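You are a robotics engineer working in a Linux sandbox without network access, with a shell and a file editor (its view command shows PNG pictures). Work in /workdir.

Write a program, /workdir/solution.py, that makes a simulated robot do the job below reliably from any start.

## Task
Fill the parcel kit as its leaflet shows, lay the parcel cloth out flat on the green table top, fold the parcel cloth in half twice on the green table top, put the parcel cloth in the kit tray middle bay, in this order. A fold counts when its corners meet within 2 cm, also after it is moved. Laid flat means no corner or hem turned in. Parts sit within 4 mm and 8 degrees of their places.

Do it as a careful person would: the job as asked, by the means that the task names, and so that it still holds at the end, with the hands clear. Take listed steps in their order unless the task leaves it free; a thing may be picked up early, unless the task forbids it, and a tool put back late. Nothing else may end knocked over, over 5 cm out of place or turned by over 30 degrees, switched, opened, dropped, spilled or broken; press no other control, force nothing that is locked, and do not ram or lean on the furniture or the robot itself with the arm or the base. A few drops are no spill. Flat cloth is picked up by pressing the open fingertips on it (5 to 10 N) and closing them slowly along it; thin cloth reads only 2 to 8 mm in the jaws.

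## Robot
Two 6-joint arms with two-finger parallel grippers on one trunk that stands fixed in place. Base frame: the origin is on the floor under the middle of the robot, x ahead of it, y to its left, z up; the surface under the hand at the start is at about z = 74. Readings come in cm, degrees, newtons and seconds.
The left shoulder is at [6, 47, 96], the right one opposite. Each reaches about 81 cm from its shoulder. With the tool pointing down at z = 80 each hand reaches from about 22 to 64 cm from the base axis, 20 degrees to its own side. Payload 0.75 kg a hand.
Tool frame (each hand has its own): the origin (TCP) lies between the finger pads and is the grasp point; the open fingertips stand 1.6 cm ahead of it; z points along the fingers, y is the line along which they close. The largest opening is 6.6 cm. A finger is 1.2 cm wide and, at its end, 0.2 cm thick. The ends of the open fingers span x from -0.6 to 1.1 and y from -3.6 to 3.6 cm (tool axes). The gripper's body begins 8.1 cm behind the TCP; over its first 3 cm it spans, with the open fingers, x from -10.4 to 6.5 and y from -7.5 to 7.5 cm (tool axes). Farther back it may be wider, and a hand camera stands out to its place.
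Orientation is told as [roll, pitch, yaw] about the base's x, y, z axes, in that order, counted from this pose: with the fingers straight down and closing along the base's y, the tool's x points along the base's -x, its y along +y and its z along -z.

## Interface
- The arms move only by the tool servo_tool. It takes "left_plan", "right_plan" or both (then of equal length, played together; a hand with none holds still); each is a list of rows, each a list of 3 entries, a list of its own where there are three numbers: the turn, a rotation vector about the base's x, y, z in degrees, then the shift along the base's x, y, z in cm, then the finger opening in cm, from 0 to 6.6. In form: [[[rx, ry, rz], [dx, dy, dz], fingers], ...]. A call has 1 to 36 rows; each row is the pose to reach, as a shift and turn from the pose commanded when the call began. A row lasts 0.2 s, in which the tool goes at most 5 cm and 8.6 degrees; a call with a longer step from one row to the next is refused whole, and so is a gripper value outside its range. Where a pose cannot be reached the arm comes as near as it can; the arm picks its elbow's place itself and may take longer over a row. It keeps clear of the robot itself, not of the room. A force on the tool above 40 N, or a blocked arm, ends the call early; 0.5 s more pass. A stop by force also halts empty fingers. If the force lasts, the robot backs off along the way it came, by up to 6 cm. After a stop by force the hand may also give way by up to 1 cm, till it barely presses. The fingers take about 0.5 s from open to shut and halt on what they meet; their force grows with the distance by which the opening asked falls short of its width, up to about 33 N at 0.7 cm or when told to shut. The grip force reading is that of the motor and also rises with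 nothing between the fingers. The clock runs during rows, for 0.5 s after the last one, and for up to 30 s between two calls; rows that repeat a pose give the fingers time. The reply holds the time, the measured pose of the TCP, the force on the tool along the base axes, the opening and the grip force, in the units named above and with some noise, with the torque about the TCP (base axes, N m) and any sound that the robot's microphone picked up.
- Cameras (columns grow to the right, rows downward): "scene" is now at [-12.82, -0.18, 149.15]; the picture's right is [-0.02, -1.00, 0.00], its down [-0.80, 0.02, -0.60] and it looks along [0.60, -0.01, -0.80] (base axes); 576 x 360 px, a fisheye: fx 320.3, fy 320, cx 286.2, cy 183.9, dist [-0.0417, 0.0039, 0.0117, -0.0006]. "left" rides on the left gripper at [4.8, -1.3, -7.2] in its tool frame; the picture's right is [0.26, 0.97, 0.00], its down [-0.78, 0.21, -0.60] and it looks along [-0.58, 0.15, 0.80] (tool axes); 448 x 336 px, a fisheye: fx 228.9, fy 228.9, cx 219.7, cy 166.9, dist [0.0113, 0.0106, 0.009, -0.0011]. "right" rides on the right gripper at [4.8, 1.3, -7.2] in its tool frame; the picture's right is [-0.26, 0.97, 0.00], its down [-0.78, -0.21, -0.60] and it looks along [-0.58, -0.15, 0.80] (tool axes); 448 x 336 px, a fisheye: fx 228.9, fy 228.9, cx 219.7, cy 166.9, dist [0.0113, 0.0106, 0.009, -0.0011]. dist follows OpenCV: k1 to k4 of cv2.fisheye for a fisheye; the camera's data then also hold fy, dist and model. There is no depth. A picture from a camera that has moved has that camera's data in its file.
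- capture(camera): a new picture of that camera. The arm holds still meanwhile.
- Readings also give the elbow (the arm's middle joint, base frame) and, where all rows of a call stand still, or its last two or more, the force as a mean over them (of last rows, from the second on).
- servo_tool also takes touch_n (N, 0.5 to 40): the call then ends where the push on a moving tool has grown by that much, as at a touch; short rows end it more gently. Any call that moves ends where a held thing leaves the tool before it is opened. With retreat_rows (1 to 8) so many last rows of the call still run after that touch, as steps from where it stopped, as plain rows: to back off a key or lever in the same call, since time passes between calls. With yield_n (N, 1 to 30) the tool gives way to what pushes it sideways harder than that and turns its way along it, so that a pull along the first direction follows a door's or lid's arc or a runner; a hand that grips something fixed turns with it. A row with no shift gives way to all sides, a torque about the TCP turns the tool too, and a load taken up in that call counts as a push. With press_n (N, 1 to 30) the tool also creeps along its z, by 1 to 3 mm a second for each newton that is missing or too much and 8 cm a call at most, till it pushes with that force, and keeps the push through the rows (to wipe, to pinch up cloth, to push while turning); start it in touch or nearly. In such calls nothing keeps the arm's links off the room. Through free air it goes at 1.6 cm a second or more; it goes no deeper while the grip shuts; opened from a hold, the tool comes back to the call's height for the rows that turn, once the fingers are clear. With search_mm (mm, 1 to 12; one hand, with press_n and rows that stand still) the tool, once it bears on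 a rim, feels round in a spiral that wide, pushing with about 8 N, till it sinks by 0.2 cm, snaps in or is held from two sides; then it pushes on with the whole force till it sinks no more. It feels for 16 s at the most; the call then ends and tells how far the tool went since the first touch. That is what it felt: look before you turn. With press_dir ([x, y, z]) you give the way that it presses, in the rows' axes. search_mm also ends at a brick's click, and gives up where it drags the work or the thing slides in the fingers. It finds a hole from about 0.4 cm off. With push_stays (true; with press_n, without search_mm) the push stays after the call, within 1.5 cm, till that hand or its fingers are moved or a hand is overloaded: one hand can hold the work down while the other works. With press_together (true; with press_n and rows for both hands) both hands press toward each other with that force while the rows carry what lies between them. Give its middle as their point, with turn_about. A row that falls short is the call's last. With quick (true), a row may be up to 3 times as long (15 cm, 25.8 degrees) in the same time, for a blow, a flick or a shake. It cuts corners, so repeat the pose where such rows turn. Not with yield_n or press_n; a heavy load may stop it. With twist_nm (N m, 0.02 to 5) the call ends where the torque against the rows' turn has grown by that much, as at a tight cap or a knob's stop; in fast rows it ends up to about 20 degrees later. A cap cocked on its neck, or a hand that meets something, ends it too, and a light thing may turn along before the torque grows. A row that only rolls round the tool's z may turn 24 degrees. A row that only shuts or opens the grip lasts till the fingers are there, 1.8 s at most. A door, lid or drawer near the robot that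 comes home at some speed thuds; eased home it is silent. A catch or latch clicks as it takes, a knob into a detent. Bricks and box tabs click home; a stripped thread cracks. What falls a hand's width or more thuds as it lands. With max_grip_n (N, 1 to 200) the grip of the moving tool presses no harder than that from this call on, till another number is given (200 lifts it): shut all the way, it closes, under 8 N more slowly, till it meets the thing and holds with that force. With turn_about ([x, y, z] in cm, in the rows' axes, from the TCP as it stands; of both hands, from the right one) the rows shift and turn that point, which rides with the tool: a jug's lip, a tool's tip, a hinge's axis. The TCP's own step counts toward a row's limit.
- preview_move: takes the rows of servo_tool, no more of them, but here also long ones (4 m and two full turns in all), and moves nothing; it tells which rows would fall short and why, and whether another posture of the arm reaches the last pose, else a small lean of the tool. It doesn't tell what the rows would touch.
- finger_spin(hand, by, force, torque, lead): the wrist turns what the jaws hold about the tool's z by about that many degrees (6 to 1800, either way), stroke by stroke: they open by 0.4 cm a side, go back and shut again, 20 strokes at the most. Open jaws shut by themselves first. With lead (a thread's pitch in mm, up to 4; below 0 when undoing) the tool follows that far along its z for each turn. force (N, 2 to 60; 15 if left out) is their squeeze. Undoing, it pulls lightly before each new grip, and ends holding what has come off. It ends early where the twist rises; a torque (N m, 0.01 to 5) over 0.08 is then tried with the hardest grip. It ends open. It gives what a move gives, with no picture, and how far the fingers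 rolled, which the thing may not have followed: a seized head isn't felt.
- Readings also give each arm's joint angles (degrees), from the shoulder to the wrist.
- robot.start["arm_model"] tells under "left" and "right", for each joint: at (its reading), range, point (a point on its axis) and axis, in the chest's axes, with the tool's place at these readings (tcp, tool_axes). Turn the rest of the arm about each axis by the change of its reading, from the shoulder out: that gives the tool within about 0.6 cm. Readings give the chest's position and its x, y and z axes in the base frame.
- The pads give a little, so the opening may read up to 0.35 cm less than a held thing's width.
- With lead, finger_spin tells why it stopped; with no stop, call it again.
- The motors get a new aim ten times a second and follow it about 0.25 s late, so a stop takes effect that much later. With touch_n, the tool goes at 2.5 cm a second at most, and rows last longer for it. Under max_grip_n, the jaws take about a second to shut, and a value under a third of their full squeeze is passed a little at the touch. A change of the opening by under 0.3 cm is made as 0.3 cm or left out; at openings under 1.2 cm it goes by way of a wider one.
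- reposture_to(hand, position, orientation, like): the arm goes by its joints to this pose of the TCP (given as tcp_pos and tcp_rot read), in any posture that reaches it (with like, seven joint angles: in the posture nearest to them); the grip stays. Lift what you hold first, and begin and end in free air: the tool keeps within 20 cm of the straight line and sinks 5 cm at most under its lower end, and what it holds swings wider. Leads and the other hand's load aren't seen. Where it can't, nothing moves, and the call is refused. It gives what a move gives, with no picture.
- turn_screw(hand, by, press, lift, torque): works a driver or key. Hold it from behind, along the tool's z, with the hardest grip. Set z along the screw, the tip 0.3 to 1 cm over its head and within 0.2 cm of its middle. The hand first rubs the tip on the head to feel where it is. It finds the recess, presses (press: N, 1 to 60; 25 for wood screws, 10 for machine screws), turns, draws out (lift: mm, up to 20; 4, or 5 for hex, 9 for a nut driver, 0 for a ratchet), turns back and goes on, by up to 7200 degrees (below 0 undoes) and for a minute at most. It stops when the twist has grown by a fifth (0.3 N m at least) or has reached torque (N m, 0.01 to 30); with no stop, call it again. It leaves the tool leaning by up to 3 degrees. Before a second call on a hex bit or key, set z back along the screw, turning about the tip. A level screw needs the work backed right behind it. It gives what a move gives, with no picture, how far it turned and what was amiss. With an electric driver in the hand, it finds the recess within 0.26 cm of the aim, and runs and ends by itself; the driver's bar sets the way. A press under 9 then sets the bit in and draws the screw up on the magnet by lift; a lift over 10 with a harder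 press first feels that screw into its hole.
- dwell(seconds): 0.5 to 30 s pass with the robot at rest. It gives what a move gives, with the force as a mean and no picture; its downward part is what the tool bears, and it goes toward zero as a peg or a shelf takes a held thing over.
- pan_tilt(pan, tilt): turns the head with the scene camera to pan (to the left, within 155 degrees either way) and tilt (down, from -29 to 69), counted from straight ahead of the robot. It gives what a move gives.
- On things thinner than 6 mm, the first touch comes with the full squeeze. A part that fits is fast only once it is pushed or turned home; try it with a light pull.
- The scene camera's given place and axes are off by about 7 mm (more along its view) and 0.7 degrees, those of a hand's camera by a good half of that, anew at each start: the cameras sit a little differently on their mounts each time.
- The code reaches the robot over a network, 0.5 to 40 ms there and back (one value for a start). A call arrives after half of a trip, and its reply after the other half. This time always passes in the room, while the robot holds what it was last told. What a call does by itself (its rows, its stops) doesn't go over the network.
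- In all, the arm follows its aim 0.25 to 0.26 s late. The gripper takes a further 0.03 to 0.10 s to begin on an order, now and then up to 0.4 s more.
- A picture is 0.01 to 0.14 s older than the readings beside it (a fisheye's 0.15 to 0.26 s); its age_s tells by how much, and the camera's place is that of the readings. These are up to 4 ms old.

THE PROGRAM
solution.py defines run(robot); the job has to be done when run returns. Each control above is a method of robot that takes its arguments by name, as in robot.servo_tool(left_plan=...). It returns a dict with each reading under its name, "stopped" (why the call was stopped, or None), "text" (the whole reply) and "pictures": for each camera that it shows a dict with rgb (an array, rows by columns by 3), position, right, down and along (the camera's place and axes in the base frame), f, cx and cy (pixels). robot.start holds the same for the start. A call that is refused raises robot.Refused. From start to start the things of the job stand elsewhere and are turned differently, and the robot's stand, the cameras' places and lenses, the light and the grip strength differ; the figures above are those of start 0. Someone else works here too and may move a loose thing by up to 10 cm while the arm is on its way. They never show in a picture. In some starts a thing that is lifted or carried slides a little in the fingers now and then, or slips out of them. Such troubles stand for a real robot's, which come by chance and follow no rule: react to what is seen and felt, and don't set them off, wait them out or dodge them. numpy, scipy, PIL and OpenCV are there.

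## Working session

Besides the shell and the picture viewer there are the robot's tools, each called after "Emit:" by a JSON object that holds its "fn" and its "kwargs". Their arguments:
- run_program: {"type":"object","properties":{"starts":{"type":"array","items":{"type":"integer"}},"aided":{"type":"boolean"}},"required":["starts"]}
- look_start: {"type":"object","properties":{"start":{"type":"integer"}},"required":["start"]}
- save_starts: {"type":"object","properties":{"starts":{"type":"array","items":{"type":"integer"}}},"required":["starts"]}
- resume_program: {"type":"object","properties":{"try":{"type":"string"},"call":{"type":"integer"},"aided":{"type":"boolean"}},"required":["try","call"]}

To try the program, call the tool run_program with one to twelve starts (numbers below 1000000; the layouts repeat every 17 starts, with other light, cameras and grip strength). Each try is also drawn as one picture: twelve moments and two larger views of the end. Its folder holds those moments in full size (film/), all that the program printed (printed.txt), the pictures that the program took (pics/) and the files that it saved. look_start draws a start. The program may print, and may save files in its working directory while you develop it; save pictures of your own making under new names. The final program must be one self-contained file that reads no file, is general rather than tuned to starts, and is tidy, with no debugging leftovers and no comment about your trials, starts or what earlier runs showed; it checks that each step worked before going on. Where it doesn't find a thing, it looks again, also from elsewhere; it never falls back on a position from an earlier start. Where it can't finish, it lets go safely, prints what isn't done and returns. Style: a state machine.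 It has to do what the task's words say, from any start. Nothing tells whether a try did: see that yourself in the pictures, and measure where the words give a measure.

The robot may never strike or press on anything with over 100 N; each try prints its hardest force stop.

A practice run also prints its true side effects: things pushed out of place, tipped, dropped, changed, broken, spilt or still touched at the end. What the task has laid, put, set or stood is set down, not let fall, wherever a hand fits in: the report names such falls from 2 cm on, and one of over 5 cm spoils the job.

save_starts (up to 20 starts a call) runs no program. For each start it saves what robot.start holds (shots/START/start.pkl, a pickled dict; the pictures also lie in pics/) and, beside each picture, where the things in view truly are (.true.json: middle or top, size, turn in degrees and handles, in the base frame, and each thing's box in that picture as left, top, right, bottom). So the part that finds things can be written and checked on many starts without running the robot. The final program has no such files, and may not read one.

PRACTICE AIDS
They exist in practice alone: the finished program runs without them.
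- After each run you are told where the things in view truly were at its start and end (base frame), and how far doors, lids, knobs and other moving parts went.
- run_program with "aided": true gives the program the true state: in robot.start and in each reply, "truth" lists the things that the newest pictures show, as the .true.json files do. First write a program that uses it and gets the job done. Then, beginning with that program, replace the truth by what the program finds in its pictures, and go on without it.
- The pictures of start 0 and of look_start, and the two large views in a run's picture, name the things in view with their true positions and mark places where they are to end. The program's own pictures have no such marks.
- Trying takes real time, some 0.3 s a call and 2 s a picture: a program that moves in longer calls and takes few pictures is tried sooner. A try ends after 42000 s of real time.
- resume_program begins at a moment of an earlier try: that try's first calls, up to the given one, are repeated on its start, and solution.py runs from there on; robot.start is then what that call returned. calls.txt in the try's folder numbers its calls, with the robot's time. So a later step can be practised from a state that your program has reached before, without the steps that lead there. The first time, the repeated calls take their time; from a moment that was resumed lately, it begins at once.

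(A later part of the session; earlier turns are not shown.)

```bash
cd /workdir; python3 - <<'EOF'
from PIL import Image, ImageDraw
import glob,os
S=Image.new('RGB',(4*480,3*600))
for i,s in enumerate(range(221,233)):
    f=Image.open(f'runs/034_start{s}/film.png').convert('RGB').crop((640+260,600,640+580,820)).resize((480,330),Image.LANCZOS)
    ps=sorted(glob.glob(f'runs/034_start{s}/pics/*right.png'),key=lambda p:int(os.path.basename(p).split('_')[0]))
    g=Image.open(ps[-1]).convert('RGB').crop((90,0,390,168)).resize((480,270),Image.LANCZOS)
    S.paste(f,((i%4)*480,(i//4)*600)); S.paste(g,((i%4)*480,(i//4)*600+330))
    ImageDraw.Draw(S).text(((i%4)*480+3,(i//4)*600+333),str(s),fill=(255,255,0))
S.save('pics/m2.png')
S=Image.new('RGB',(4*448,5*336))
fs=[]
for d in ('031_start136','031_start137','031_start138','031_start146','031_start165','032_start179','032_start182','032_start199','029_start127','029_start133'):
    fs+=[sorted(glob.glob(f'runs/{d}/dbg/*{k}*'))[-1] for k in ('s-landed','b-jogged')]
for i,p in enumerate(fs):
    im=Image.open(p); ImageDraw.Draw(im).text((3,3),p[5:],fill=(255,255,0)); S.paste(im,((i%4)*448,(i//4)*336))
S.save('pics/m3.png')
EOF
```

```text
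(no output)
```

View /workdir/pics/m2.png

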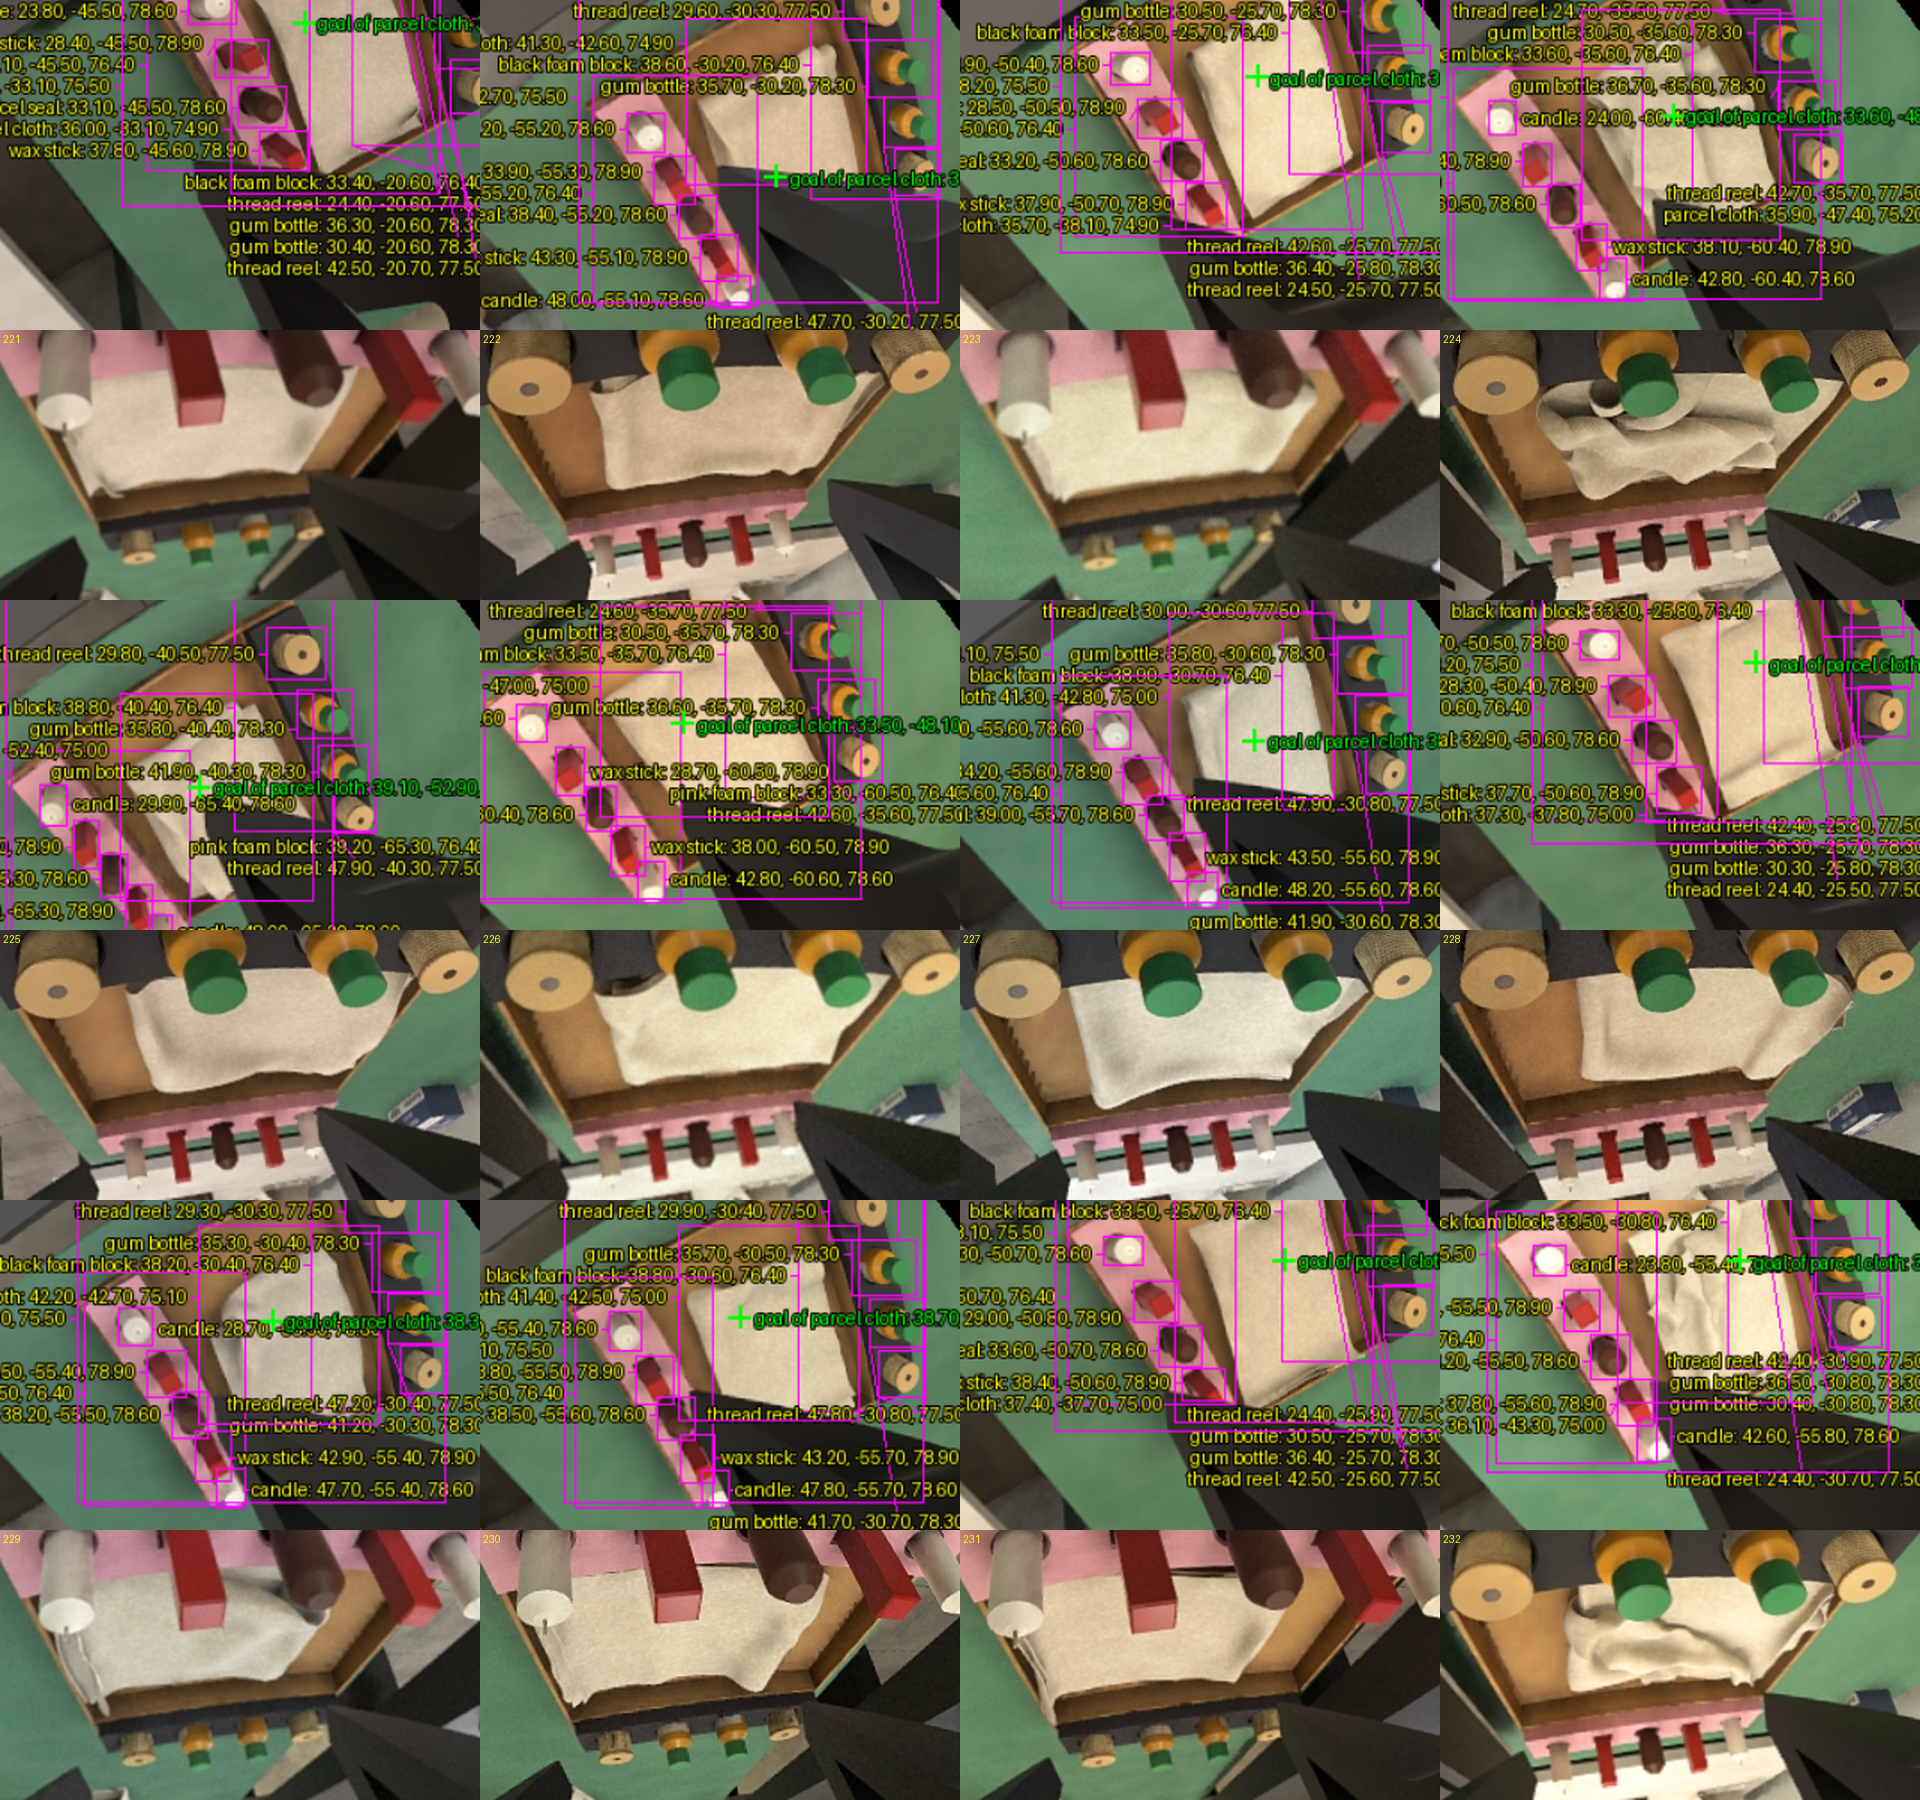

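View /workdir/pics/m3.png

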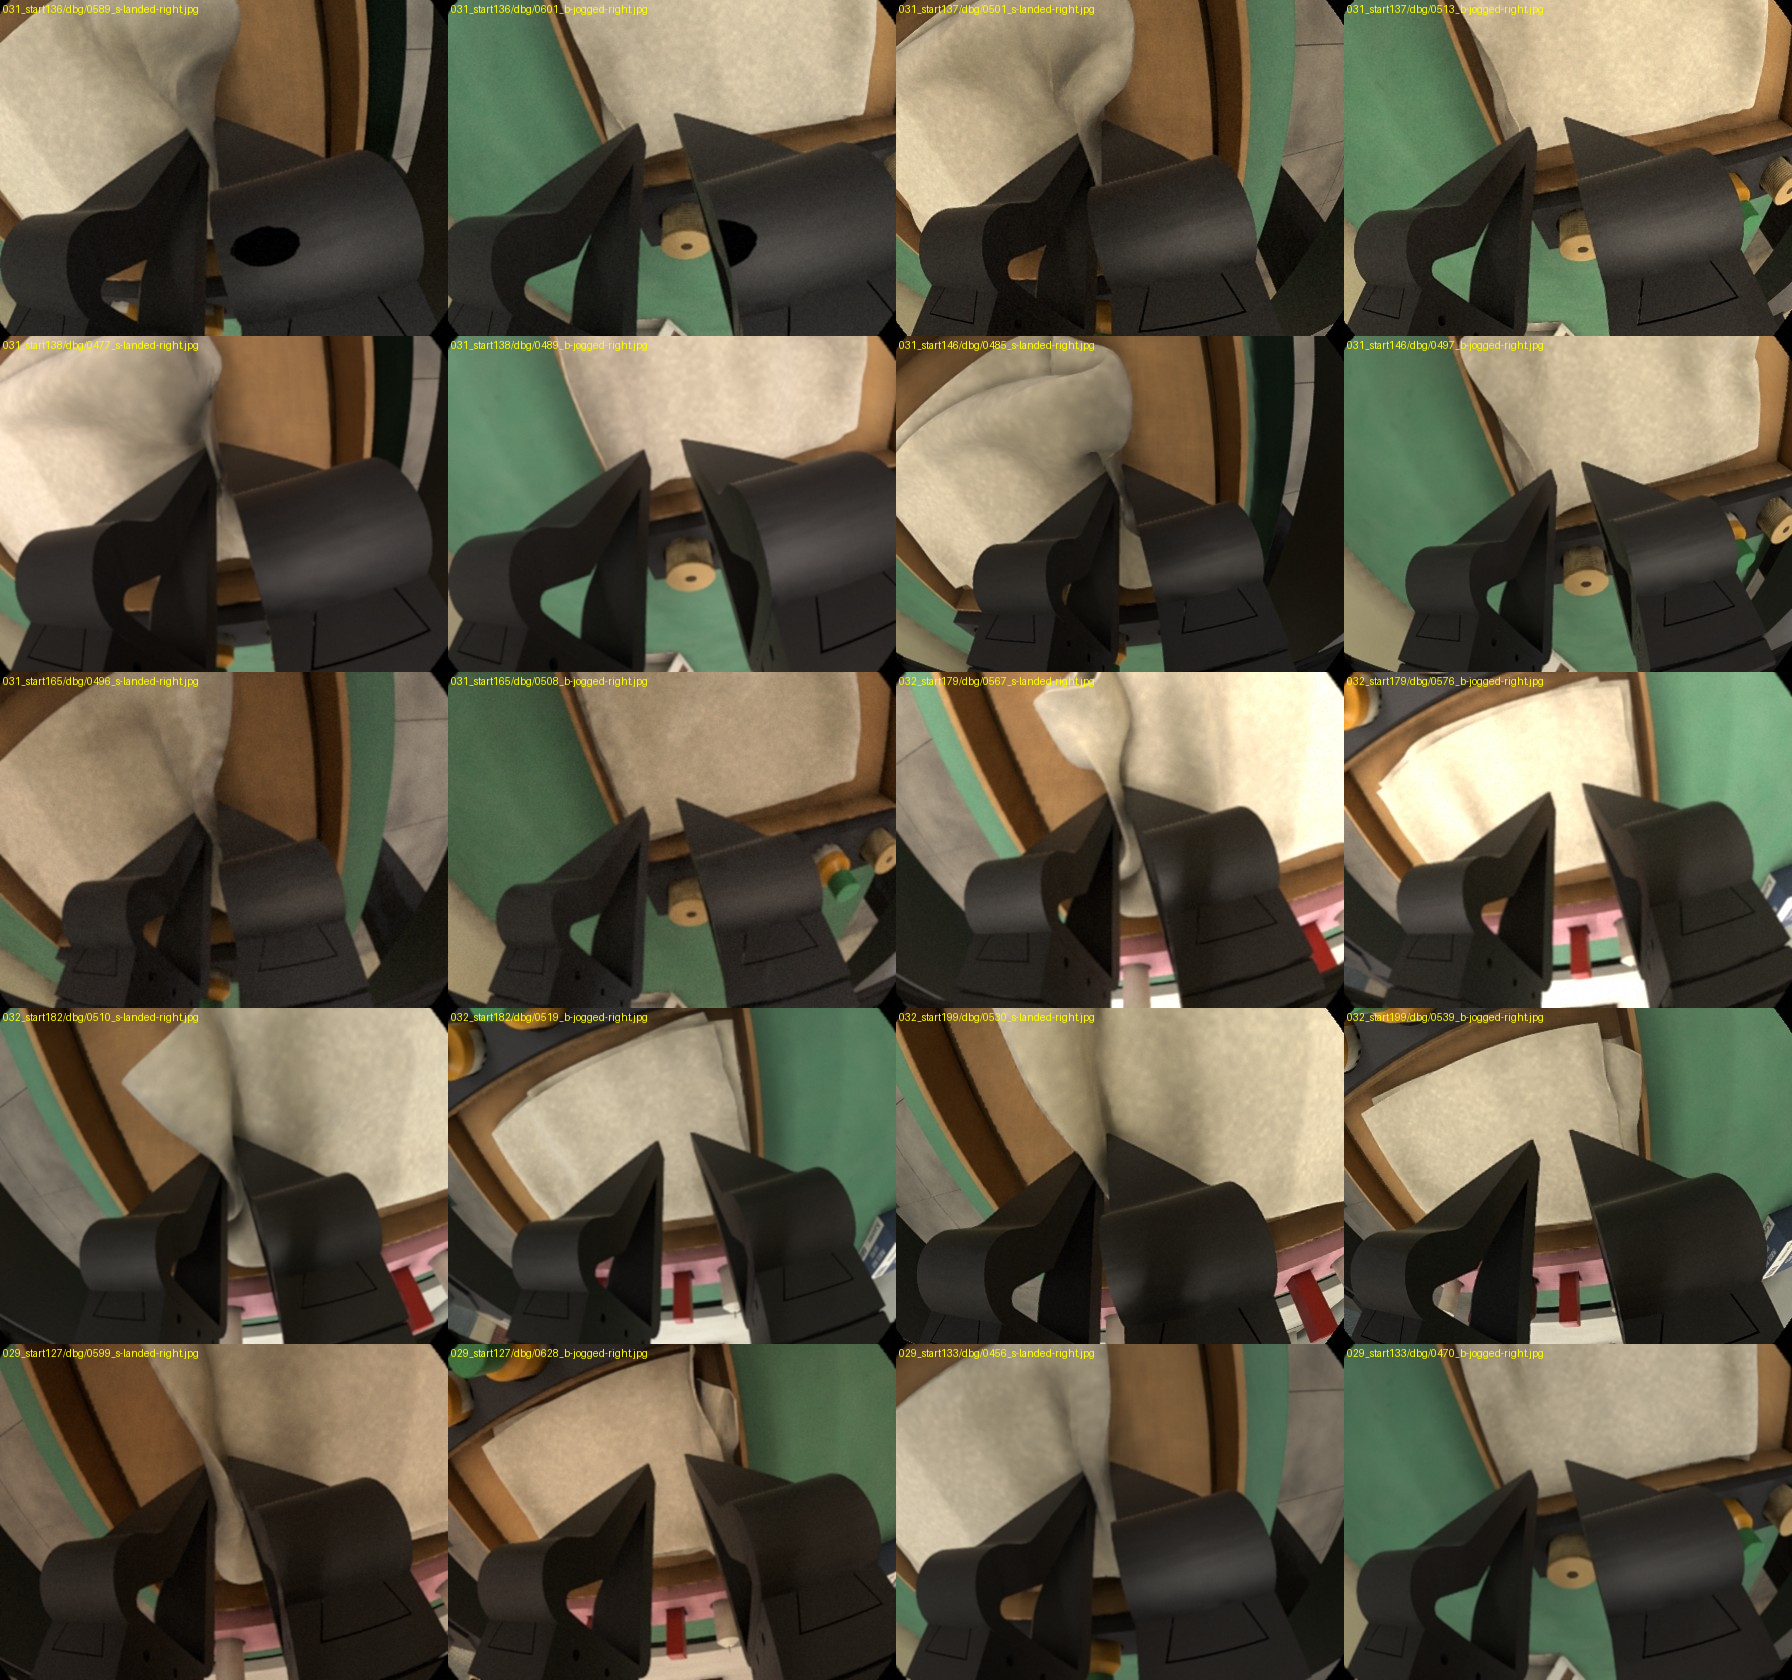

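```bash
cd /workdir/dev; cat vw.py; cat t94.py; cat t59.py; cat fake.py | head -80; cat ed.py; cat build.py
```

```text
# load kept views
import sys,pickle,glob; sys.path.insert(0,'/workdir/dev')
import dbg; dbg.QUIET[0]=True
import lib; from lib import *
from PIL import Image
def vload(f):
    d=pickle.load(open(f,'rb')); v=View.__new__(View); v.rgb,v.lens,v.frame,v.hidden,v.reference=[d[k] for k in ('rgb','lens','frame','hidden','reference')]; v.floor=0; v.maps=None; v.arm=None; v.d=d; v.n=int(f.split('view')[-1][:4]); v.name=f.split('/')[-1][9:-4]
    t=next((t for t in d['truth'] if t['name']=='parcel cloth'),None); v.t=t; v.own=apply(d['bias'],np.array(t['own_corners'])) if t and 'own_corners' in t else None
    return v
def views(run,pat='*'): return [vload(f) for f in sorted(glob.glob(f'/workdir/runs/{run}/keep/view{pat}.pkl'))]
# every cloth state of the final build on the kinematic stand-in (needs no logs)
exec(open('/workdir/dev/t22.py').read().split('for s in eval')[0])
def cut(F,ds):
    P=[]
    for k,d in enumerate(ds): P+=[F[k]+1.41*d*unit(F[k-1]-F[k]),F[k]+1.41*d*unit(F[k-3]-F[k])] if d else [F[k]]
    return np.array(P)
def both(job):
    a=step(job,'inspect'); n=a.split('>')[1].rsplit(' ',2)[0]; b=step(job,n); print('  ',a,b,flush=True); return b.split('>')[1].rsplit(' ',2)[0]
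s=int(sys.argv[1]); job=fake.make(G,s); R=job.rig.robot; c=job.cloth; c.hands.stretch=lambda p:36.8
w=Thing(next(t.shape for t in job.finder.parts if t.shape.name=='wax stick'),pose((21,0,74.8),rot(90*X))); t0=R.t; job.kit.draw_clear(w); print('draw clear',pos(w.T),R.t-t0)
t=next(t for t in R.truth if t['name']=='parcel cloth'); R.poly=cv2.convexHull(np.float32(np.array(t['corners']+t['own_corners'])[:,:2]))[:,0]
both(job); F=rect(c.place,SHORT*X,LONG*Y); R.poly=cut(F,(2.2,0,0,0))
print(step(job,'inspect')); keep=R.poly; R.poly=keep+6*Y; print(step(job,'pull'),step(job,'regain')); R.poly=keep; print(step(job,'inspect')); R.poly=keep+6*Y; print(step(job,'pull'),c.diagonal); R.poly=keep
for k in range(0): both(job)
print(c.remedies, step(job,'spread'), step(job,'inspect'), step(job,'fetch'), step(job,'regain')); R.poly=F
while c.folds==0: both(job)
R.poly=rect(on_table(c.expected.mean(0)),15*X,42*Y); both(job)
for k in range(3):
    m=c.expected; a=c.closed; R.poly=rect(on_table((m.min(0)+m.max(0))/2),21*a,15.6*np.cross(Z,a)); n=both(job)
    if n=='square': break
    print(step(job,n))
print(step(job,'square'),step(job,'check'))
Job.SECONDS=0; R.poly=F; c.folds=0; job.run('inspect'); print('ended')
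# the cloth states on the kinematic stand-in with a drawn cloth
exec(open('/workdir/dev/t22.py').read().split('for s in eval')[0])
pw=lambda a:(a[1],a[2],a[3],a[5],a[6] and [tilts(p) for p in a[6]])
for s in eval(sys.argv[1]):
    job=fake.make(G,s); R=job.rig.robot; c=job.cloth; print('==',s,'front',job.finder.front,'board %.1f wall %.1f leaflet end'%(c.board,c.wall),apply(job.finder.leaflet.T,[[0,-21,0]])[0,:2],'place',c.place[:2],flush=True)
    c.hands.stretch=lambda p:36.8
    if 'heap' in sys.argv:
        t=next(t for t in R.truth if t['name']=='parcel cloth'); P=np.array(t['corners']+t['own_corners'])[:,:2]; R.poly=cv2.convexHull(np.float32(P))[:,0]
        step(job,'inspect'); print(step(job,'draw out'),got('draw way',lambda a:round(a[3],1))); w=[a for a in L if a[0]=='draw way'][-1]; L.clear()
        a,b=on_table(np.array(w[2])); R.poly=np.array([a+(-2.5,2.5,0),b+(-1.5,-2,0),b+(27,2,0),b+(24,16,0),a+(19,-6,0),a+(11,0,0),a+(3,4,0)])
        print(' ',step(job,'inspect'),step(job,'pull'),got('pull way',pw)); L.clear()
        F=rect(c.place,SHORT*X,LONG*Y); R.poly=F+[(0,0,0),(1,2,0),(0,0,0),(3,-4,0)]
        print(' ',step(job,'inspect'),step(job,'pull'),got('pull way',pw)); L.clear()
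    F=rect(c.place,SHORT*X,LONG*Y); c.remedies=['draw out','pull','pull']; c.slanted=True
    G['dbg'].V['share']=float(os.environ.get('SHARE',1))
    if 'untuck' in sys.argv:
        for k in range(4):
            d=1.1; R.poly=np.array([*F[:k],F[k]+1.41*d*unit(F[k-1]-F[k]),F[k]+1.41*d*unit(F[k-3]-F[k]),*F[k+1:]]); c.remedies=['draw out','pull','pull']; c.expect(c.place,X*SHORT,Y*LONG)
            print('  ',step(job,'inspect')[:15],step(job,'pat'),got('pat way',lambda a:(a[1],a[2],a[4])),end=''); L.clear()
        print()
    if 'fold' in sys.argv:
        R.poly=F; c.expect(c.place,X*SHORT,Y*LONG)
        print(' ',step(job,'inspect'),step(job,'fold'),got('fold way',lambda a:(a[2],a[3])),end=' '); t=[a[2] for a in L if a[0]=='fold way'][-1]; L.clear()
        R.poly=rect(on_table(t)+(SHORT/4-.4)*X,15*X,42.3*Y); step(job,'inspect')
        print(step(job,'fold over'),got('fold over way',lambda a:(a[2],a[3],tilts(a[4]))),got('wipe',lambda a:(a[1],tilts([a[2]])))); L.clear()
        if c.folds!=2: continue
        R.poly=rect(on_table(c.expected.mean(0)),15.6*np.cross(Z,c.closed),21*c.closed); step(job,'inspect')
        print('   ',step(job,'stow')[:12],step(job,'slide'),got('slide way',lambda a:(a[1],a[4],a[6])),got('dragged',lambda a:round(a[1][0][2])),end=' '); L.clear()
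        if not c.slides: print(); continue
        R.poly=rect(on_table(c.expected.mean(0)),15.6*np.cross(Z,c.closed),21*c.closed); step(job,'inspect')
        print(step(job,'stow'),got('packet',lambda a:a[1:]),got('stow way',lambda a:(a[2],tilts(a[3]))),step(job,'square'),got('jog',lambda a:a[1] and tilts(a[1])),step(job,'check')[:12]); L.clear()
# kinematic stand-in for the robot, to catch coding errors
import sys,pickle,json; sys.path.insert(0,'/workdir/dev')
import dbg; dbg.ECHO[0]=True
import numpy as np
def make(G,s,filled=True):
    import t11
    for k in ('Rig','Finder','Kit','View','LEAFLET','Heap','Chart'): setattr(t11,k,G[k])
    rig,f,kit=t11.build(s); start=rig.robot.start
    truth=json.load(open(f'/workdir/shots/{s}/pics/000_scene.true.json'))['things']
    from scipy.spatial.transform import Rotation as Ro
    class Fake:
        class Refused(Exception): pass
        def __init__(s): s.start=start; s.T={a.name:a.park.copy() for a in rig.arms}; s.w={a.name:6.6 for a in rig.arms}; s.t=0
        def reply(s,**k):
            r=dict(time=s.t,stopped=None,text='',truth=truth,**k)
            for n,T in s.T.items():
                r[n+'_tcp_pos']=T[:3,3].tolist(); r[n+'_tcp_rot']=Ro.from_matrix(T[:3,:3]@G['DOWN']).as_euler('xyz',True).tolist(); r[n+'_gripper_width']=max(s.w[n],.45); r[n+'_contact_force']=[0,0,0]
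            return r
        def servo_tool(s,left_plan=None,right_plan=None,**o):
            for n,p in (('left',left_plan),('right',right_plan)):
                if p:
                    assert len(p)<=36
                    a=np.array([[0]*6]+[r[0]+r[1] for r in p]); d=np.diff(a,axis=0); assert G['norm'](d[:,3:]).max()<5.01 and G['norm'](d[:,:3]).max()<8.7
                    s.T[n]=G['pose'](s.T[n][:3,3]+p[-1][1],G['rot'](p[-1][0])@s.T[n][:3,:3]); s.w[n]=p[-1][2]
            s.t+=.5+.2*len(left_plan or right_plan); return s.reply()
        def capture(s,camera):
            p=dict(start['pictures'][camera])
            if getattr(s,'poly',None) is not None:
                import cv2
                h,w=p['rgb'].shape[:2]; a=getattr(rig,camera,None); F=a.tcp@a.mount if a else G['camera_pose'](p)
                uv=np.stack(np.meshgrid(np.arange(w),np.arange(h)),-1).reshape(-1,1,2).astype(np.float64)
                d=cv2.fisheye.undistortPoints(uv,np.array([[p['f'],0,p['cx']],[0,p['fy'],p['cy']],[0,0,1]]),np.array(p['dist'],float))[:,0]
                d=np.c_[d,np.ones(len(d))]@F[:3,:3].T; P=F[:3,3]+d*((74.15-F[2,3])/np.minimum(d[:,2],-1e-3))[:,None]
                m=np.zeros((2000,2000),np.uint8); cv2.fillPoly(m,[np.int32((np.array(s.poly)[:,:2]+(0,100))*10)],1)
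                c=np.clip(np.int32((P[:,:2]+(0,100))*10),0,1999); ins=m[c[:,1],c[:,0]].reshape(h,w,1)
                p['rgb']=np.uint8(np.where(ins,(215,205,180),(85,125,95)))
                if a:
                    v=G['View'](p,F); [v.hide(G['apply'](a.tcp,x)) for x in G['finger_points'](a.width,(1.6,-5,-7))]; p['rgb'][v.hidden>0]=(40,40,36)
            return s.reply(pictures={camera:p})
        def pan_tilt(s,**k): return s.reply()
        def dwell(s,**k): return s.reply()
    rig.robot=Fake()
    for a in rig.arms: a.command=a.park.copy(); a.trail[:]=0; a.learn=lambda m:None
    job=G['Job'].__new__(G['Job']); job.__init__(rig.robot); job.rig,job.finder,job.kit=rig,f,kit; job.cloth=G['Cloth'](rig,f); f.front=max(17.9,f.tray.T[0,3]-17); f.overview=lambda: None; f.follow=lambda *a: None; rig.robot.truth=truth
    for a in rig.arms+[None]: rig.picture(a)
    while kit.slot and filled:
        sl=kit.slot; t=next(t for t in rig.things if t.shape is not None and getattr(t.shape,'name','')==sl.shape.name and not t.placed); t.T,t.placed,sl.thing=sl.T,True,t
    return job
if __name__=='__main__':
    G={'__name__':'x'}; exec(compile(open('/workdir/solution.py').read(),'/workdir/solution.py','exec'),G)
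    for s in eval(sys.argv[1]):
        job=make(G,s); print('==',s,job.STATES[sys.argv[2] if len(sys.argv)>2 else 'finish'](job))
def sub(path, old, new):
    s = open(path).read()
    assert s.count(old) == 1, (path, old, s.count(old))
    open(path, 'w').write(s.replace(old, new))
A, B, C, D, E, O, K, G, H, J = ('/workdir/src/' + n + '.py' for n in 'a_base b_vision c_calib d_rig e_find e_outline f_kit g_cloth h_cloth z_job'.split())
import glob,sys,re
# usage: build.py [final | driver.py]
src=''.join(open(f).read() for f in sorted(glob.glob('/workdir/src/*.py')))
open('/workdir/dev/lib.py','w').write(src)
a=sys.argv[1] if len(sys.argv)>1 else None
if a=='final': src=''.join(l for l in src.splitlines(True) if not l.rstrip().endswith('# DBG'))
elif a and a!='dev': src+='\n\n'+open(a).read()
if a: open('/workdir/solution.py','w').write(src)
```

```bash
cd /workdir; cat src/d_rig.py; grep -n "def follow" -A22 src/e_find.py; grep -n "class Chart" -A40 src/b_vision.py;  grep -n "class Tray" -A40 src/b_vision.py
```

```text
# ---------------------------------------------------------------- the robot in its room

class Thing:
    """Something on the table or in a hand; T is None while its place is not known."""

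    def __init__(self, shape, T=None):
        self.shape, self.T, self.placed = shape, T, False
        self.handled = 0

    def distance(self, points):
        return self.shape.distance(apply(inv(self.T), points))

    @property
    def middle(self):
        return apply(self.T, self.shape.length / 2 * Z) if isinstance(self.shape, Part) else pos(self.T)

    @property
    def top(self):
        return TABLE + (27 if self.shape is LEAFLET else 10)

    @property
    def standing(self):
        return self.T[2, 2] > 0.9


class Rig:
    """Moves the arms clear of what is known to stand about, and takes pictures."""

    def __init__(self, robot):
        self.robot = robot
        self.arms = self.left, self.right = [Arm(name, robot.start) for name in ("left", "right")]
        self.things = []
        self.calibration = self.reference = None

    def other(self, arm):
        return self.left if arm is self.right else self.right

    def call(self, name, **arguments):
        try:
            reply = getattr(self.robot, name)(**arguments)
        except self.robot.Refused as refusal:
            raise Retry(f"{name} was refused: {refusal}")
        dbg.STATE['n'] += 1; dbg.STATE['t'] = reply.get('time', dbg.STATE['t']); dbg.STATE['truth'] = reply.get('truth') or dbg.STATE.get('truth')  # DBG
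        if reply.get('stopped'): log('stopped', reply['stopped'][:110])  # DBG
        if "left_tcp_pos" in reply:
            for arm in self.arms:
                arm.read(reply)
                if reply.get("stopped"):
                    arm.resync()
        dbg.trace(self, name)  # DBG
        return reply

    # ------------------------------------------------------------ moving

    def follow(self, paths, free=True, openings=None, cloth=False, **options):
        """Plays joint paths together, the fingers going evenly to any openings; free: nothing is to be touched.

        With cloth, the move goes on after a finger has lost touch with it.
        """
        count = max(len(path) for path in paths.values()) + 1
        grips = {arm: np.full(count, arm.grip) for arm in paths}
        for arm, opening in (openings or {}).items():
            arm.grip = opening
            grips[arm] = np.interp(np.arange(count), (-1, count - 2), (arm.width, opening)).clip(0, OPEN)
        paths = {arm: np.vstack([path] + [path[-1]] * (count - len(path))) for arm, path in paths.items()}
        plans = {arm: arm.commands(path) for arm, path in paths.items()}
        starts, done, shortfalls = {arm: arm.joints for arm in paths}, 0, 0
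        while done < count:
            rows = {arm: self.rows(arm, poses[done:done + 36], grips[arm][done:]) for arm, poses in plans.items()}
            length = min(len(r) for r in rows.values())
            reply = self.call("servo_tool", **{arm.name + "_plan": r[:length] for arm, r in rows.items()}, **options)
            slip = cloth and re.search(r"row (\d+).*left the tool", reply["stopped"] or "")
            if slip:
                done += max(1, min(int(slip[1]), length - 1))
                continue
            if reply["stopped"]:
                return reply["stopped"]
            for arm, r in rows.items():
                spin, shift, _ = r[length - 1]
                arm.command = pose(pos(arm.command) + shift, rot(spin) @ arm.command[:3, :3])
            if any(norm(pos(arm.command) - pos(arm.fk(arm.q))) > 5 for arm in paths):
                for arm in paths:
                    arm.resync()
                shortfalls += 1
                log('short', done, length, count, [arm.tcp for arm in paths])  # DBG
                if not cloth or shortfalls > 8:
                    return "the arm fell short"
                gaps = sum(norm(pos(poses[done:done + length]) - pos(arm.command)) for arm, poses in plans.items())
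                length = min(gaps.argmin() + 2, count - done - 1)
            done += length
        for arm, path in paths.items():
            if free:
                arm.learn(path[-1] - (path[-4] if count > 3 else starts[arm]))
        return None

    @staticmethod
    def rows(arm, poses, grips):
        """Servo rows to as many of these poses as one call can take."""
        rows, last = [], np.zeros(6)
        for T, grip in zip(poses, grips):
            row = np.r_[rotvec(T[:3, :3] @ arm.command[:3, :3].T), pos(T) - pos(arm.command)]
            excess = max(norm(row[:3] - last[:3]) / 8.4, norm(row[3:] - last[3:]) / 4.9)
            if excess > 1 and rows:
                break
            last = row / max(excess, 1)
            rows.append([last[:3].tolist(), last[3:].tolist(), float(grip)])
        return rows

    def must(self, paths, **options):
        stopped = self.follow(paths, **options)
        if stopped:
            raise Retry(f"a move was stopped: {stopped}")

    def slide(self, arm, *poses, step=3.0, **options):
        """Moves the tool straight through these poses."""
        self.must({arm: self.way(arm, poses, step)}, **options)

    @staticmethod
    def way(arm, poses, step):
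        path = np.vstack([arm.line(A, B, step) for A, B in zip([arm.tcp, *poses], poses)])
        if np.abs(np.diff(np.vstack([arm.joints, path]), axis=0)).max() > 40:
            raise Retry(f"the {arm.name} arm cannot go that way")
        return path

    def glide(self, stops, step=2.0, force=0, **options):
        """Moves the tools in step with each other, each straight through its list of poses, pressing down with any force."""
        stops = {arm: [arm.tcp, *poses] for arm, poses in stops.items()}
        legs = {arm: [(A, pos(B) - pos(A), rotvec(B[:3, :3] @ A[:3, :3].T)) for A, B in zip(poses, poses[1:])]
                for arm, poses in stops.items()}
        rows = np.max([[max(norm(shift) / step, norm(spin) / 6, 1e-3) for _, shift, spin in own]
                       for own in legs.values()], 0)
        ends = np.r_[0, np.cumsum(rows)]
        moments = np.interp(eased(ends[-1]) * ends[-1], ends, np.arange(len(ends)))
        paths = {}
        for arm, own in legs.items():
            index = np.minimum(moments.astype(int), len(own) - 1)
            poses = [pose(pos(own[k][0]) + s * own[k][1], rot(s * own[k][2]) @ own[k][0][:3, :3])
                     for k, s in zip(index, moments - index)]
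            paths[arm] = arm.ik(np.array(poses))[0]
            if np.abs(np.diff(np.vstack([arm.joints, paths[arm]]), axis=0)).max() > 40:
                raise Retry(f"the {arm.name} arm cannot go that way")
            if force:
                paths[arm] = np.array([arm.pressing(q, force) for q in paths[arm]])
        self.must(paths, **options)

    def settle(self, arm, T, point=(0, 0, 0), within=0.06):
        """Corrects the last bit, until this point of the tool is over its place at T."""
        for _ in range(4):
            miss = apply(arm.tcp, point) - apply(T, point)
            log('settle', miss) if VERBOSE else 0  # DBG
            if norm(miss * (1, 1, 0.3)) < within:
                return
            self.must({arm: arm.ik(T)[0][None]})

    def fingers(self, openings, force=200, step=OPEN):
        """Opens or shuts the fingers by so many cm a row; tells whether nothing stopped them."""
        for attempt in range(3):
            count = int(np.ceil(max(abs(opening - arm.width) for arm, opening in openings.items()) / step))
            plans = {}
            for arm, opening in openings.items():
                arm.grip = float(np.clip(opening, 0, OPEN))
                widths = np.r_[np.linspace(min(arm.width, OPEN), arm.grip, count + 1)[1:], arm.grip].clip(0)
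                plans[arm.name + "_plan"] = [[[0, 0, 0], [0, 0, 0], width] for width in widths.tolist()]
            if not self.call("servo_tool", max_grip_n=force, **plans)["stopped"]:
                return attempt == 0
        raise Retry("the fingers keep being stopped")

    # ------------------------------------------------------------ keeping clear

    def clearance(self, arm, poses, opening=None, ignore=(), alone=False, loaded=False):
        """For each tool pose, the arm's least distance from the things, the stand and the other arm."""
        centres, radii = arm.balls(poses, max(arm.width, arm.grip) if opening is None else opening)
        allowance = 2.0 * (radii == 0)
        if loaded and arm.load:
            skin = arm.load.shape.skin
            centres = np.concatenate([centres, apply(poses @ arm.held, skin)], -2)
            radii, allowance = (np.r_[values, np.zeros(len(skin))] for values in (radii, allowance))
        above = (centres[..., 2] - radii - TABLE + allowance).min(-1)
        gaps = box_distance(centres - np.mean(STAND, 0), (STAND[1] - STAND[0]) / 2)
        carried = [a.load for a in self.arms]
        for thing in self.things:
            if thing.T is not None and thing not in ignore and thing not in carried:
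                near = centres[..., 2] - radii < thing.top + 4
                gaps[near] = np.minimum(gaps[near], thing.distance(centres[near]))
        least = np.minimum((gaps - radii).min(-1), above)
        other = self.other(arm)
        if not alone and norm(pos(other.tcp) - pos(other.park)) > 8:
            least = np.minimum(least, apart((centres, radii), other.balls(other.tcp, other.width)))
        return least

    def effort(self, arm, poses, starts, opening, ignore):
        """What it costs to bring the tool from starts to poses; infinite where it cannot."""
        (q, margin), (q_start, margin_start) = arm.ik(poses), arm.ik(starts)
        margin = np.minimum(margin, margin_start)
        able = (margin > 1) & (np.abs(q - q_start).max(-1) < 60)
        gaps = np.full(len(poses), np.inf)
        for share in (0,) if starts is poses else (0, 0.25, 1):
            if able.any():
                ways = shifted(poses[able], share * (pos(starts) - pos(poses))[able])
                gaps[able] = np.minimum(gaps[able], self.clearance(arm, ways, opening, ignore, alone=True))
                able &= gaps > 0.05
        return np.where(able, 1.2 * np.maximum(0, 1.8 - gaps) ** 2 + np.maximum(0, 1 - margin / 10)
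                        + np.abs(q[:, 5] - arm.joints[5]) / 250, np.inf)

    def route(self, arm, goal, ignore=()):
        """A joint path to the goal that keeps clear of everything."""
        here, end = arm.tcp, arm.ik(goal)[0]
        ends = self.clearance(arm, np.array([here, goal]), ignore=ignore, loaded=True)

        def raised(T, height):
            inward = np.arange(0, 13, 2)[:, None] * unit((arm.shoulder - pos(T)) * (1, 1, 0))
            poses = shifted(T, (max(0, height - T[2, 3]) * Z + inward) * (height > T[2, 3]))
            return poses[(arm.ik(poses)[1] > -1).argmax()]

        def ways():
            yield arm.sweep(arm.joints, end)
            middles = [None] + [arm.ik(pose(arm.shoulder + turn(2, yaw) @ (out, 0, up), tool(yaw)))[0]
                                for out, up in ((28, 8), (22, 14)) for yaw in
                                heading(pos(np.array([here, goal])) - arm.shoulder)]
            for middle, height in itertools.product(middles, (89, 94, 99, 104, 110)):
                A, B = raised(here, height), raised(goal, height)
                stops, margins = arm.ik(np.array([A, B]))
                if margins.min() > -2:
                    stops = stops if middle is None else [stops[0], middle, stops[1]]
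                    yield np.vstack([arm.line(here, A)] * int(A[2, 3] > here[2, 3])
                                    + [arm.sweep(a, b) for a, b in zip(stops, stops[1:])]
                                    + [arm.line(B, goal)] * int(B[2, 3] > goal[2, 3]))

        best = (-np.inf, None)
        for path in ways():
            fine = np.vstack([path, (path + np.vstack([arm.joints, path[:-1]])) / 2])
            poses = arm.fk(fine)
            wanted = np.minimum(3.0, np.min([gap + 0.12 * norm(pos(poses) - pos(T))
                                             for gap, T in zip(ends, (here, goal))], 0))
            spare = (self.clearance(arm, poses, ignore=ignore, loaded=True) - wanted).min()
            if spare > -0.3:
                return path
            best = max(best, (spare, path), key=lambda entry: entry[0])
        log('route: tight', best[0], ends, here, goal)  # DBG
        if best[0] < -1.5:
            raise Retry(f"no free way for the {arm.name} arm")
        return best[1]

    def go(self, arm, goal, ignore=()):
        self.must({arm: self.route(arm, goal, ignore)})

    def go_all(self, goals):
        """Moves the arms to their goals, together where their ways keep apart."""
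        if len(goals) == 2:
            try:
                paths = {arm: self.route(arm, goal) for arm, goal in goals.items()}
            except Retry:
                paths = None
            if paths:
                rows = np.arange(max(map(len, paths.values())))
                balls = [arm.balls(arm.fk(path[np.minimum(rows, len(path) - 1)]), OPEN) for arm, path in paths.items()]
                if apart(*balls).min() > 3:
                    return self.must(paths)
        for arm in sorted(goals, key=lambda a: -self.clearance(a, goals[a][None])[0]):
            self.go(arm, goals[arm])

    def rise(self, arm):
        """Lifts the tool out from among the things."""
        T = arm.tcp
        if T[2, 3] < 88:
            way = unit(Z - T[:3, 2]) * (90 - T[2, 3])
            self.follow({arm: self.way(arm, [shifted(T, way)], 2.0)})

    def park(self, *arms):
        self.go_all({arm: arm.park for arm in arms if norm(pos(arm.tcp) - pos(arm.park)) > 3})

    # ------------------------------------------------------------ looking

    def picture(self, arm=None):
        """A view from this arm's camera, or from the head."""
        name = arm.name if arm else "scene"
        picture = self.call("capture", camera=name)["pictures"][name]
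        if arm:
            view = View(picture, arm.tcp @ arm.mount, self.reference)
            view.arm, view.q = arm, arm.q
            view.hide_fingers(arm.tcp, arm.width)
            if arm.width > OPEN - 0.2:
                arm.sight = copy.copy(view)
                view.hidden = view.hidden.copy()
        else:
            self.calibration = self.calibration or Calibration(self.arms, camera_pose(picture))
            view = View(picture, self.calibration.scene, self.reference)
            self.reference = view.reference
        for seen in self.arms:
            if seen is not arm:
                centres, radii = seen.balls(seen.tcp, seen.width)
                view.hide_balls(centres, np.maximum(radii, 0.5))
        return view

    def viewpoint(self, arm, target, distance, yaws=range(-165, 181, 15), pitches=(15, 0, 30, -15, -30, -45),
                  rolls=(0,), points=None):
        """A tool pose from which the camera has the target, and most of the points, in the free part of its picture."""
        angles = mesh(yaws, pitches, rolls)
        R = tool(*angles.T)
        poses = pose(target - R @ (distance * unit(np.array([-0.25, 0, 1])) + pos(arm.mount)), R)
        q, margin = arm.ik(poses)
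        cost = (np.abs(q - arm.joints).max(1) / 90 + np.abs(angles[:, 1] - pitches[0]) / 30
                + 100 * (margin < 3) + 100 * (self.clearance(arm, poses, loaded=True) < 3))
        for k in np.flatnonzero(cost < 100) if points is not None else ():
            arm.sight.frame = poses[k] @ arm.mount
            cost[k] += 20 * (1 - arm.sight.sees(points).mean())
        return poses[cost.argmin()] if cost.min() < 100 else None


def apart(one, two):
    """The least gap between two sets of balls."""
    (a, ra), (b, rb) = one, two
    square = (a * a).sum(-1)[..., None] + (b * b).sum(-1)[..., None, :] - 2 * a @ np.swapaxes(b, -1, -2)
    return (np.sqrt(np.maximum(square, 0)) - ra[:, None] - rb).min((-1, -2))


40:    def follow(self, slab, scene):
41-        """Notes where the tray or a block has been moved to; blocks hide the tray's walls, but then stand for it."""
42-        mark = next((block for block in (self.pink, self.black) if block.placed and slab is self.tray), slab)
43-        fit = self.find_slab(mark, scene, 12, least=None if mark is slab else 0.45)
44-        if fit and (slab.T is None or norm((pos(fit.T) - pos(mark.T))[:2]) > 1.5):
45-            self.lay(slab, fit.T if mark is slab else fit.T @ inv(mark.T) @ slab.T)
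46-
47-    def find_heap(self):
48-        chart = Chart((18, -55), (74, 42), 0.5)
49-        values, seen = chart.draw(self.scene, self.scene.share("cloth", "white", "tinted"), TABLE + 1)
50-        local = apply(inv(self.leaflet.T), on_table(chart.xy))
51-        seen &= (local[..., 0] < -1) | (local[..., 1] < -LEAFLET.WIDTH / 2 - 1.5)
52-        mask = largest(cv2.morphologyEx(np.uint8(seen & (values > 0.4)), cv2.MORPH_OPEN, np.ones((5, 5))), 5)
53-        if mask.sum() * chart.step ** 2 > 120:
54-            self.cloth.shape, self.cloth.T = Heap(chart, mask), np.eye(4)
55-
56-    def find_top(self, views):
57-        """Notes how far the green top reaches."""
58-        chart = Chart((17.9, -85), (80, 75), 0.33)
59-        drawn = [chart.draw(view, view.share("table"), TABLE) for view in views]
60-        green, seen = sum(values * seen for values, seen in drawn), sum(seen for _, seen in drawn)
61-        rows, columns = (np.flatnonzero(green.sum(axis) > 0.25 * seen.sum(axis) + 10) for axis in (1, 0))
62-        if len(rows) and len(columns):
125:class Chart:
126-    """A grid over a level patch, rows along x and columns along y."""
127-
128-    def __init__(self, low, high, step):
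129-        self.low, self.step = np.array(low[:2], float), step
130-        axes = [np.arange(a, b, step) for a, b in zip(low[:2], high[:2])]
131-        self.xy = mesh(*axes).reshape(len(axes[0]), len(axes[1]), 2)
132-
133-    def draw(self, view, image, z):
134-        """The image as it lies at height z, and where the view sees it."""
135-        points = on_table(self.xy, z - TABLE)
136-        return sample(image, view.pixel(points)), view.sees(points)
137-
138-    def place(self, cells):
139-        return self.low + self.step * np.asarray(cells, float)
140-
141-    def cell(self, xy):
142-        return (np.asarray(xy)[..., :2] - self.low) / self.step
143-
144-
145-# ---------------------------------------------------------------- shapes
146-
147-def box_distance(points, half):
148-    beyond = np.abs(points) - half
149-    return norm(np.maximum(beyond, 0)) + np.minimum(beyond.max(-1), 0)
150-
151-
152-def line_edge(a, b, outward, step=0.45):
153-    a, b = np.array([*a, 0.0]), np.array([*b, 0.0])
154-    count = max(2, int(norm(b - a) / step))
155-    points = a + (np.arange(count)[:, None] + 0.5) / count * (b - a)
156-    return np.hstack([points, np.tile(np.r_[unit(b - a), outward, 0], (count, 1))])
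157-
158-
159-def box_edges(x, half_x, half_y, sense=1, trim=0.15):
160-    return ([line_edge((x - half_x + trim, s * half_y), (x + half_x - trim, s * half_y), (0, s * sense))
161-             for s in (1, -1)]
162-            + [line_edge((x + s * half_x, trim - half_y), (x + s * half_x, half_y - trim), (s * sense, 0))
163-               for s in (1, -1)])
164-
165-
265:class Tray(Slab):
266-    name = "kit tray"
267-    materials = ("wood",)
268-    half = np.array([12.9, 15.6, 1.5])
269-    top = TABLE + 3
270-    SIDE_BAY = 12.57
271-    MIDDLE_BAY = (12.5, 9.45)
272-    FLOOR = -2.6
273-
274-    def __init__(self):
275-        self.lines = np.vstack(box_edges(0, 12.75, 15.45, 1, 0.6)
276-                               + [line_edge((-12, s * 9.7), (12, s * 9.7), (0, s)) for s in (1, -1)])
277-
278-    def distance(self, points):
279-        bay = box_distance(points - (50 + self.FLOOR) * Z, (*self.MIDDLE_BAY, 50))
280-        return np.maximum(super().distance(points), -bay)
281-
282-    def pieces(self):
283-        """The corners of convex pieces that cover it when it is filled."""
284-        return [mesh((-12.9, 12.9), (-15.6, 15.6), (-3, 0)), mesh((-11, 11), (-14.3, 14.3), (0, 6.6))]
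285-
286-    def pattern(self, xy):
287-        beyond = (np.abs(xy) - self.half[:2]).max(-1)
288-        return np.where(beyond < -2, 0.1, np.where(beyond < 0, 1.0, np.where(beyond < 1.5, -1.0, 0.0)))
289-
290-    def respond(self, view, T, profile, width):
291-        """How much each place along each profile looks like the bright top of a thin wall."""
292-        gap = np.clip(np.round(0.55 * width), 3, 9).astype(int)
293-        middle = (profile(-1) + profile(0) + profile(1)) / 3
294-        a, b = (middle[..., :2].sum(-1) - profile(s * gap)[..., :2].sum(-1) for s in (1, -1))
295-        woody = (middle[..., 0] > 1.08 * middle[..., 1]) & (middle[..., 1] > 1.12 * middle[..., 2])
296-        return woody * np.sqrt(np.maximum(0.8 * np.minimum(a, b) + 0.1 * (a + b), 0) / 12)
297-
298-
299-class Leaflet:
300-    """A board that leans back on a prop; its origin is the middle of its lower edge."""
301-    name = "leaflet"
302-    WIDTH, DEPTH, TOP = 42.0, 19.3, np.array([13.2, 0.0, 26.5])
303-
304-    def distance(self, points):
305-        return np.max([points @ np.cross(unit(self.TOP), Y), points[..., 0] - self.DEPTH,
```

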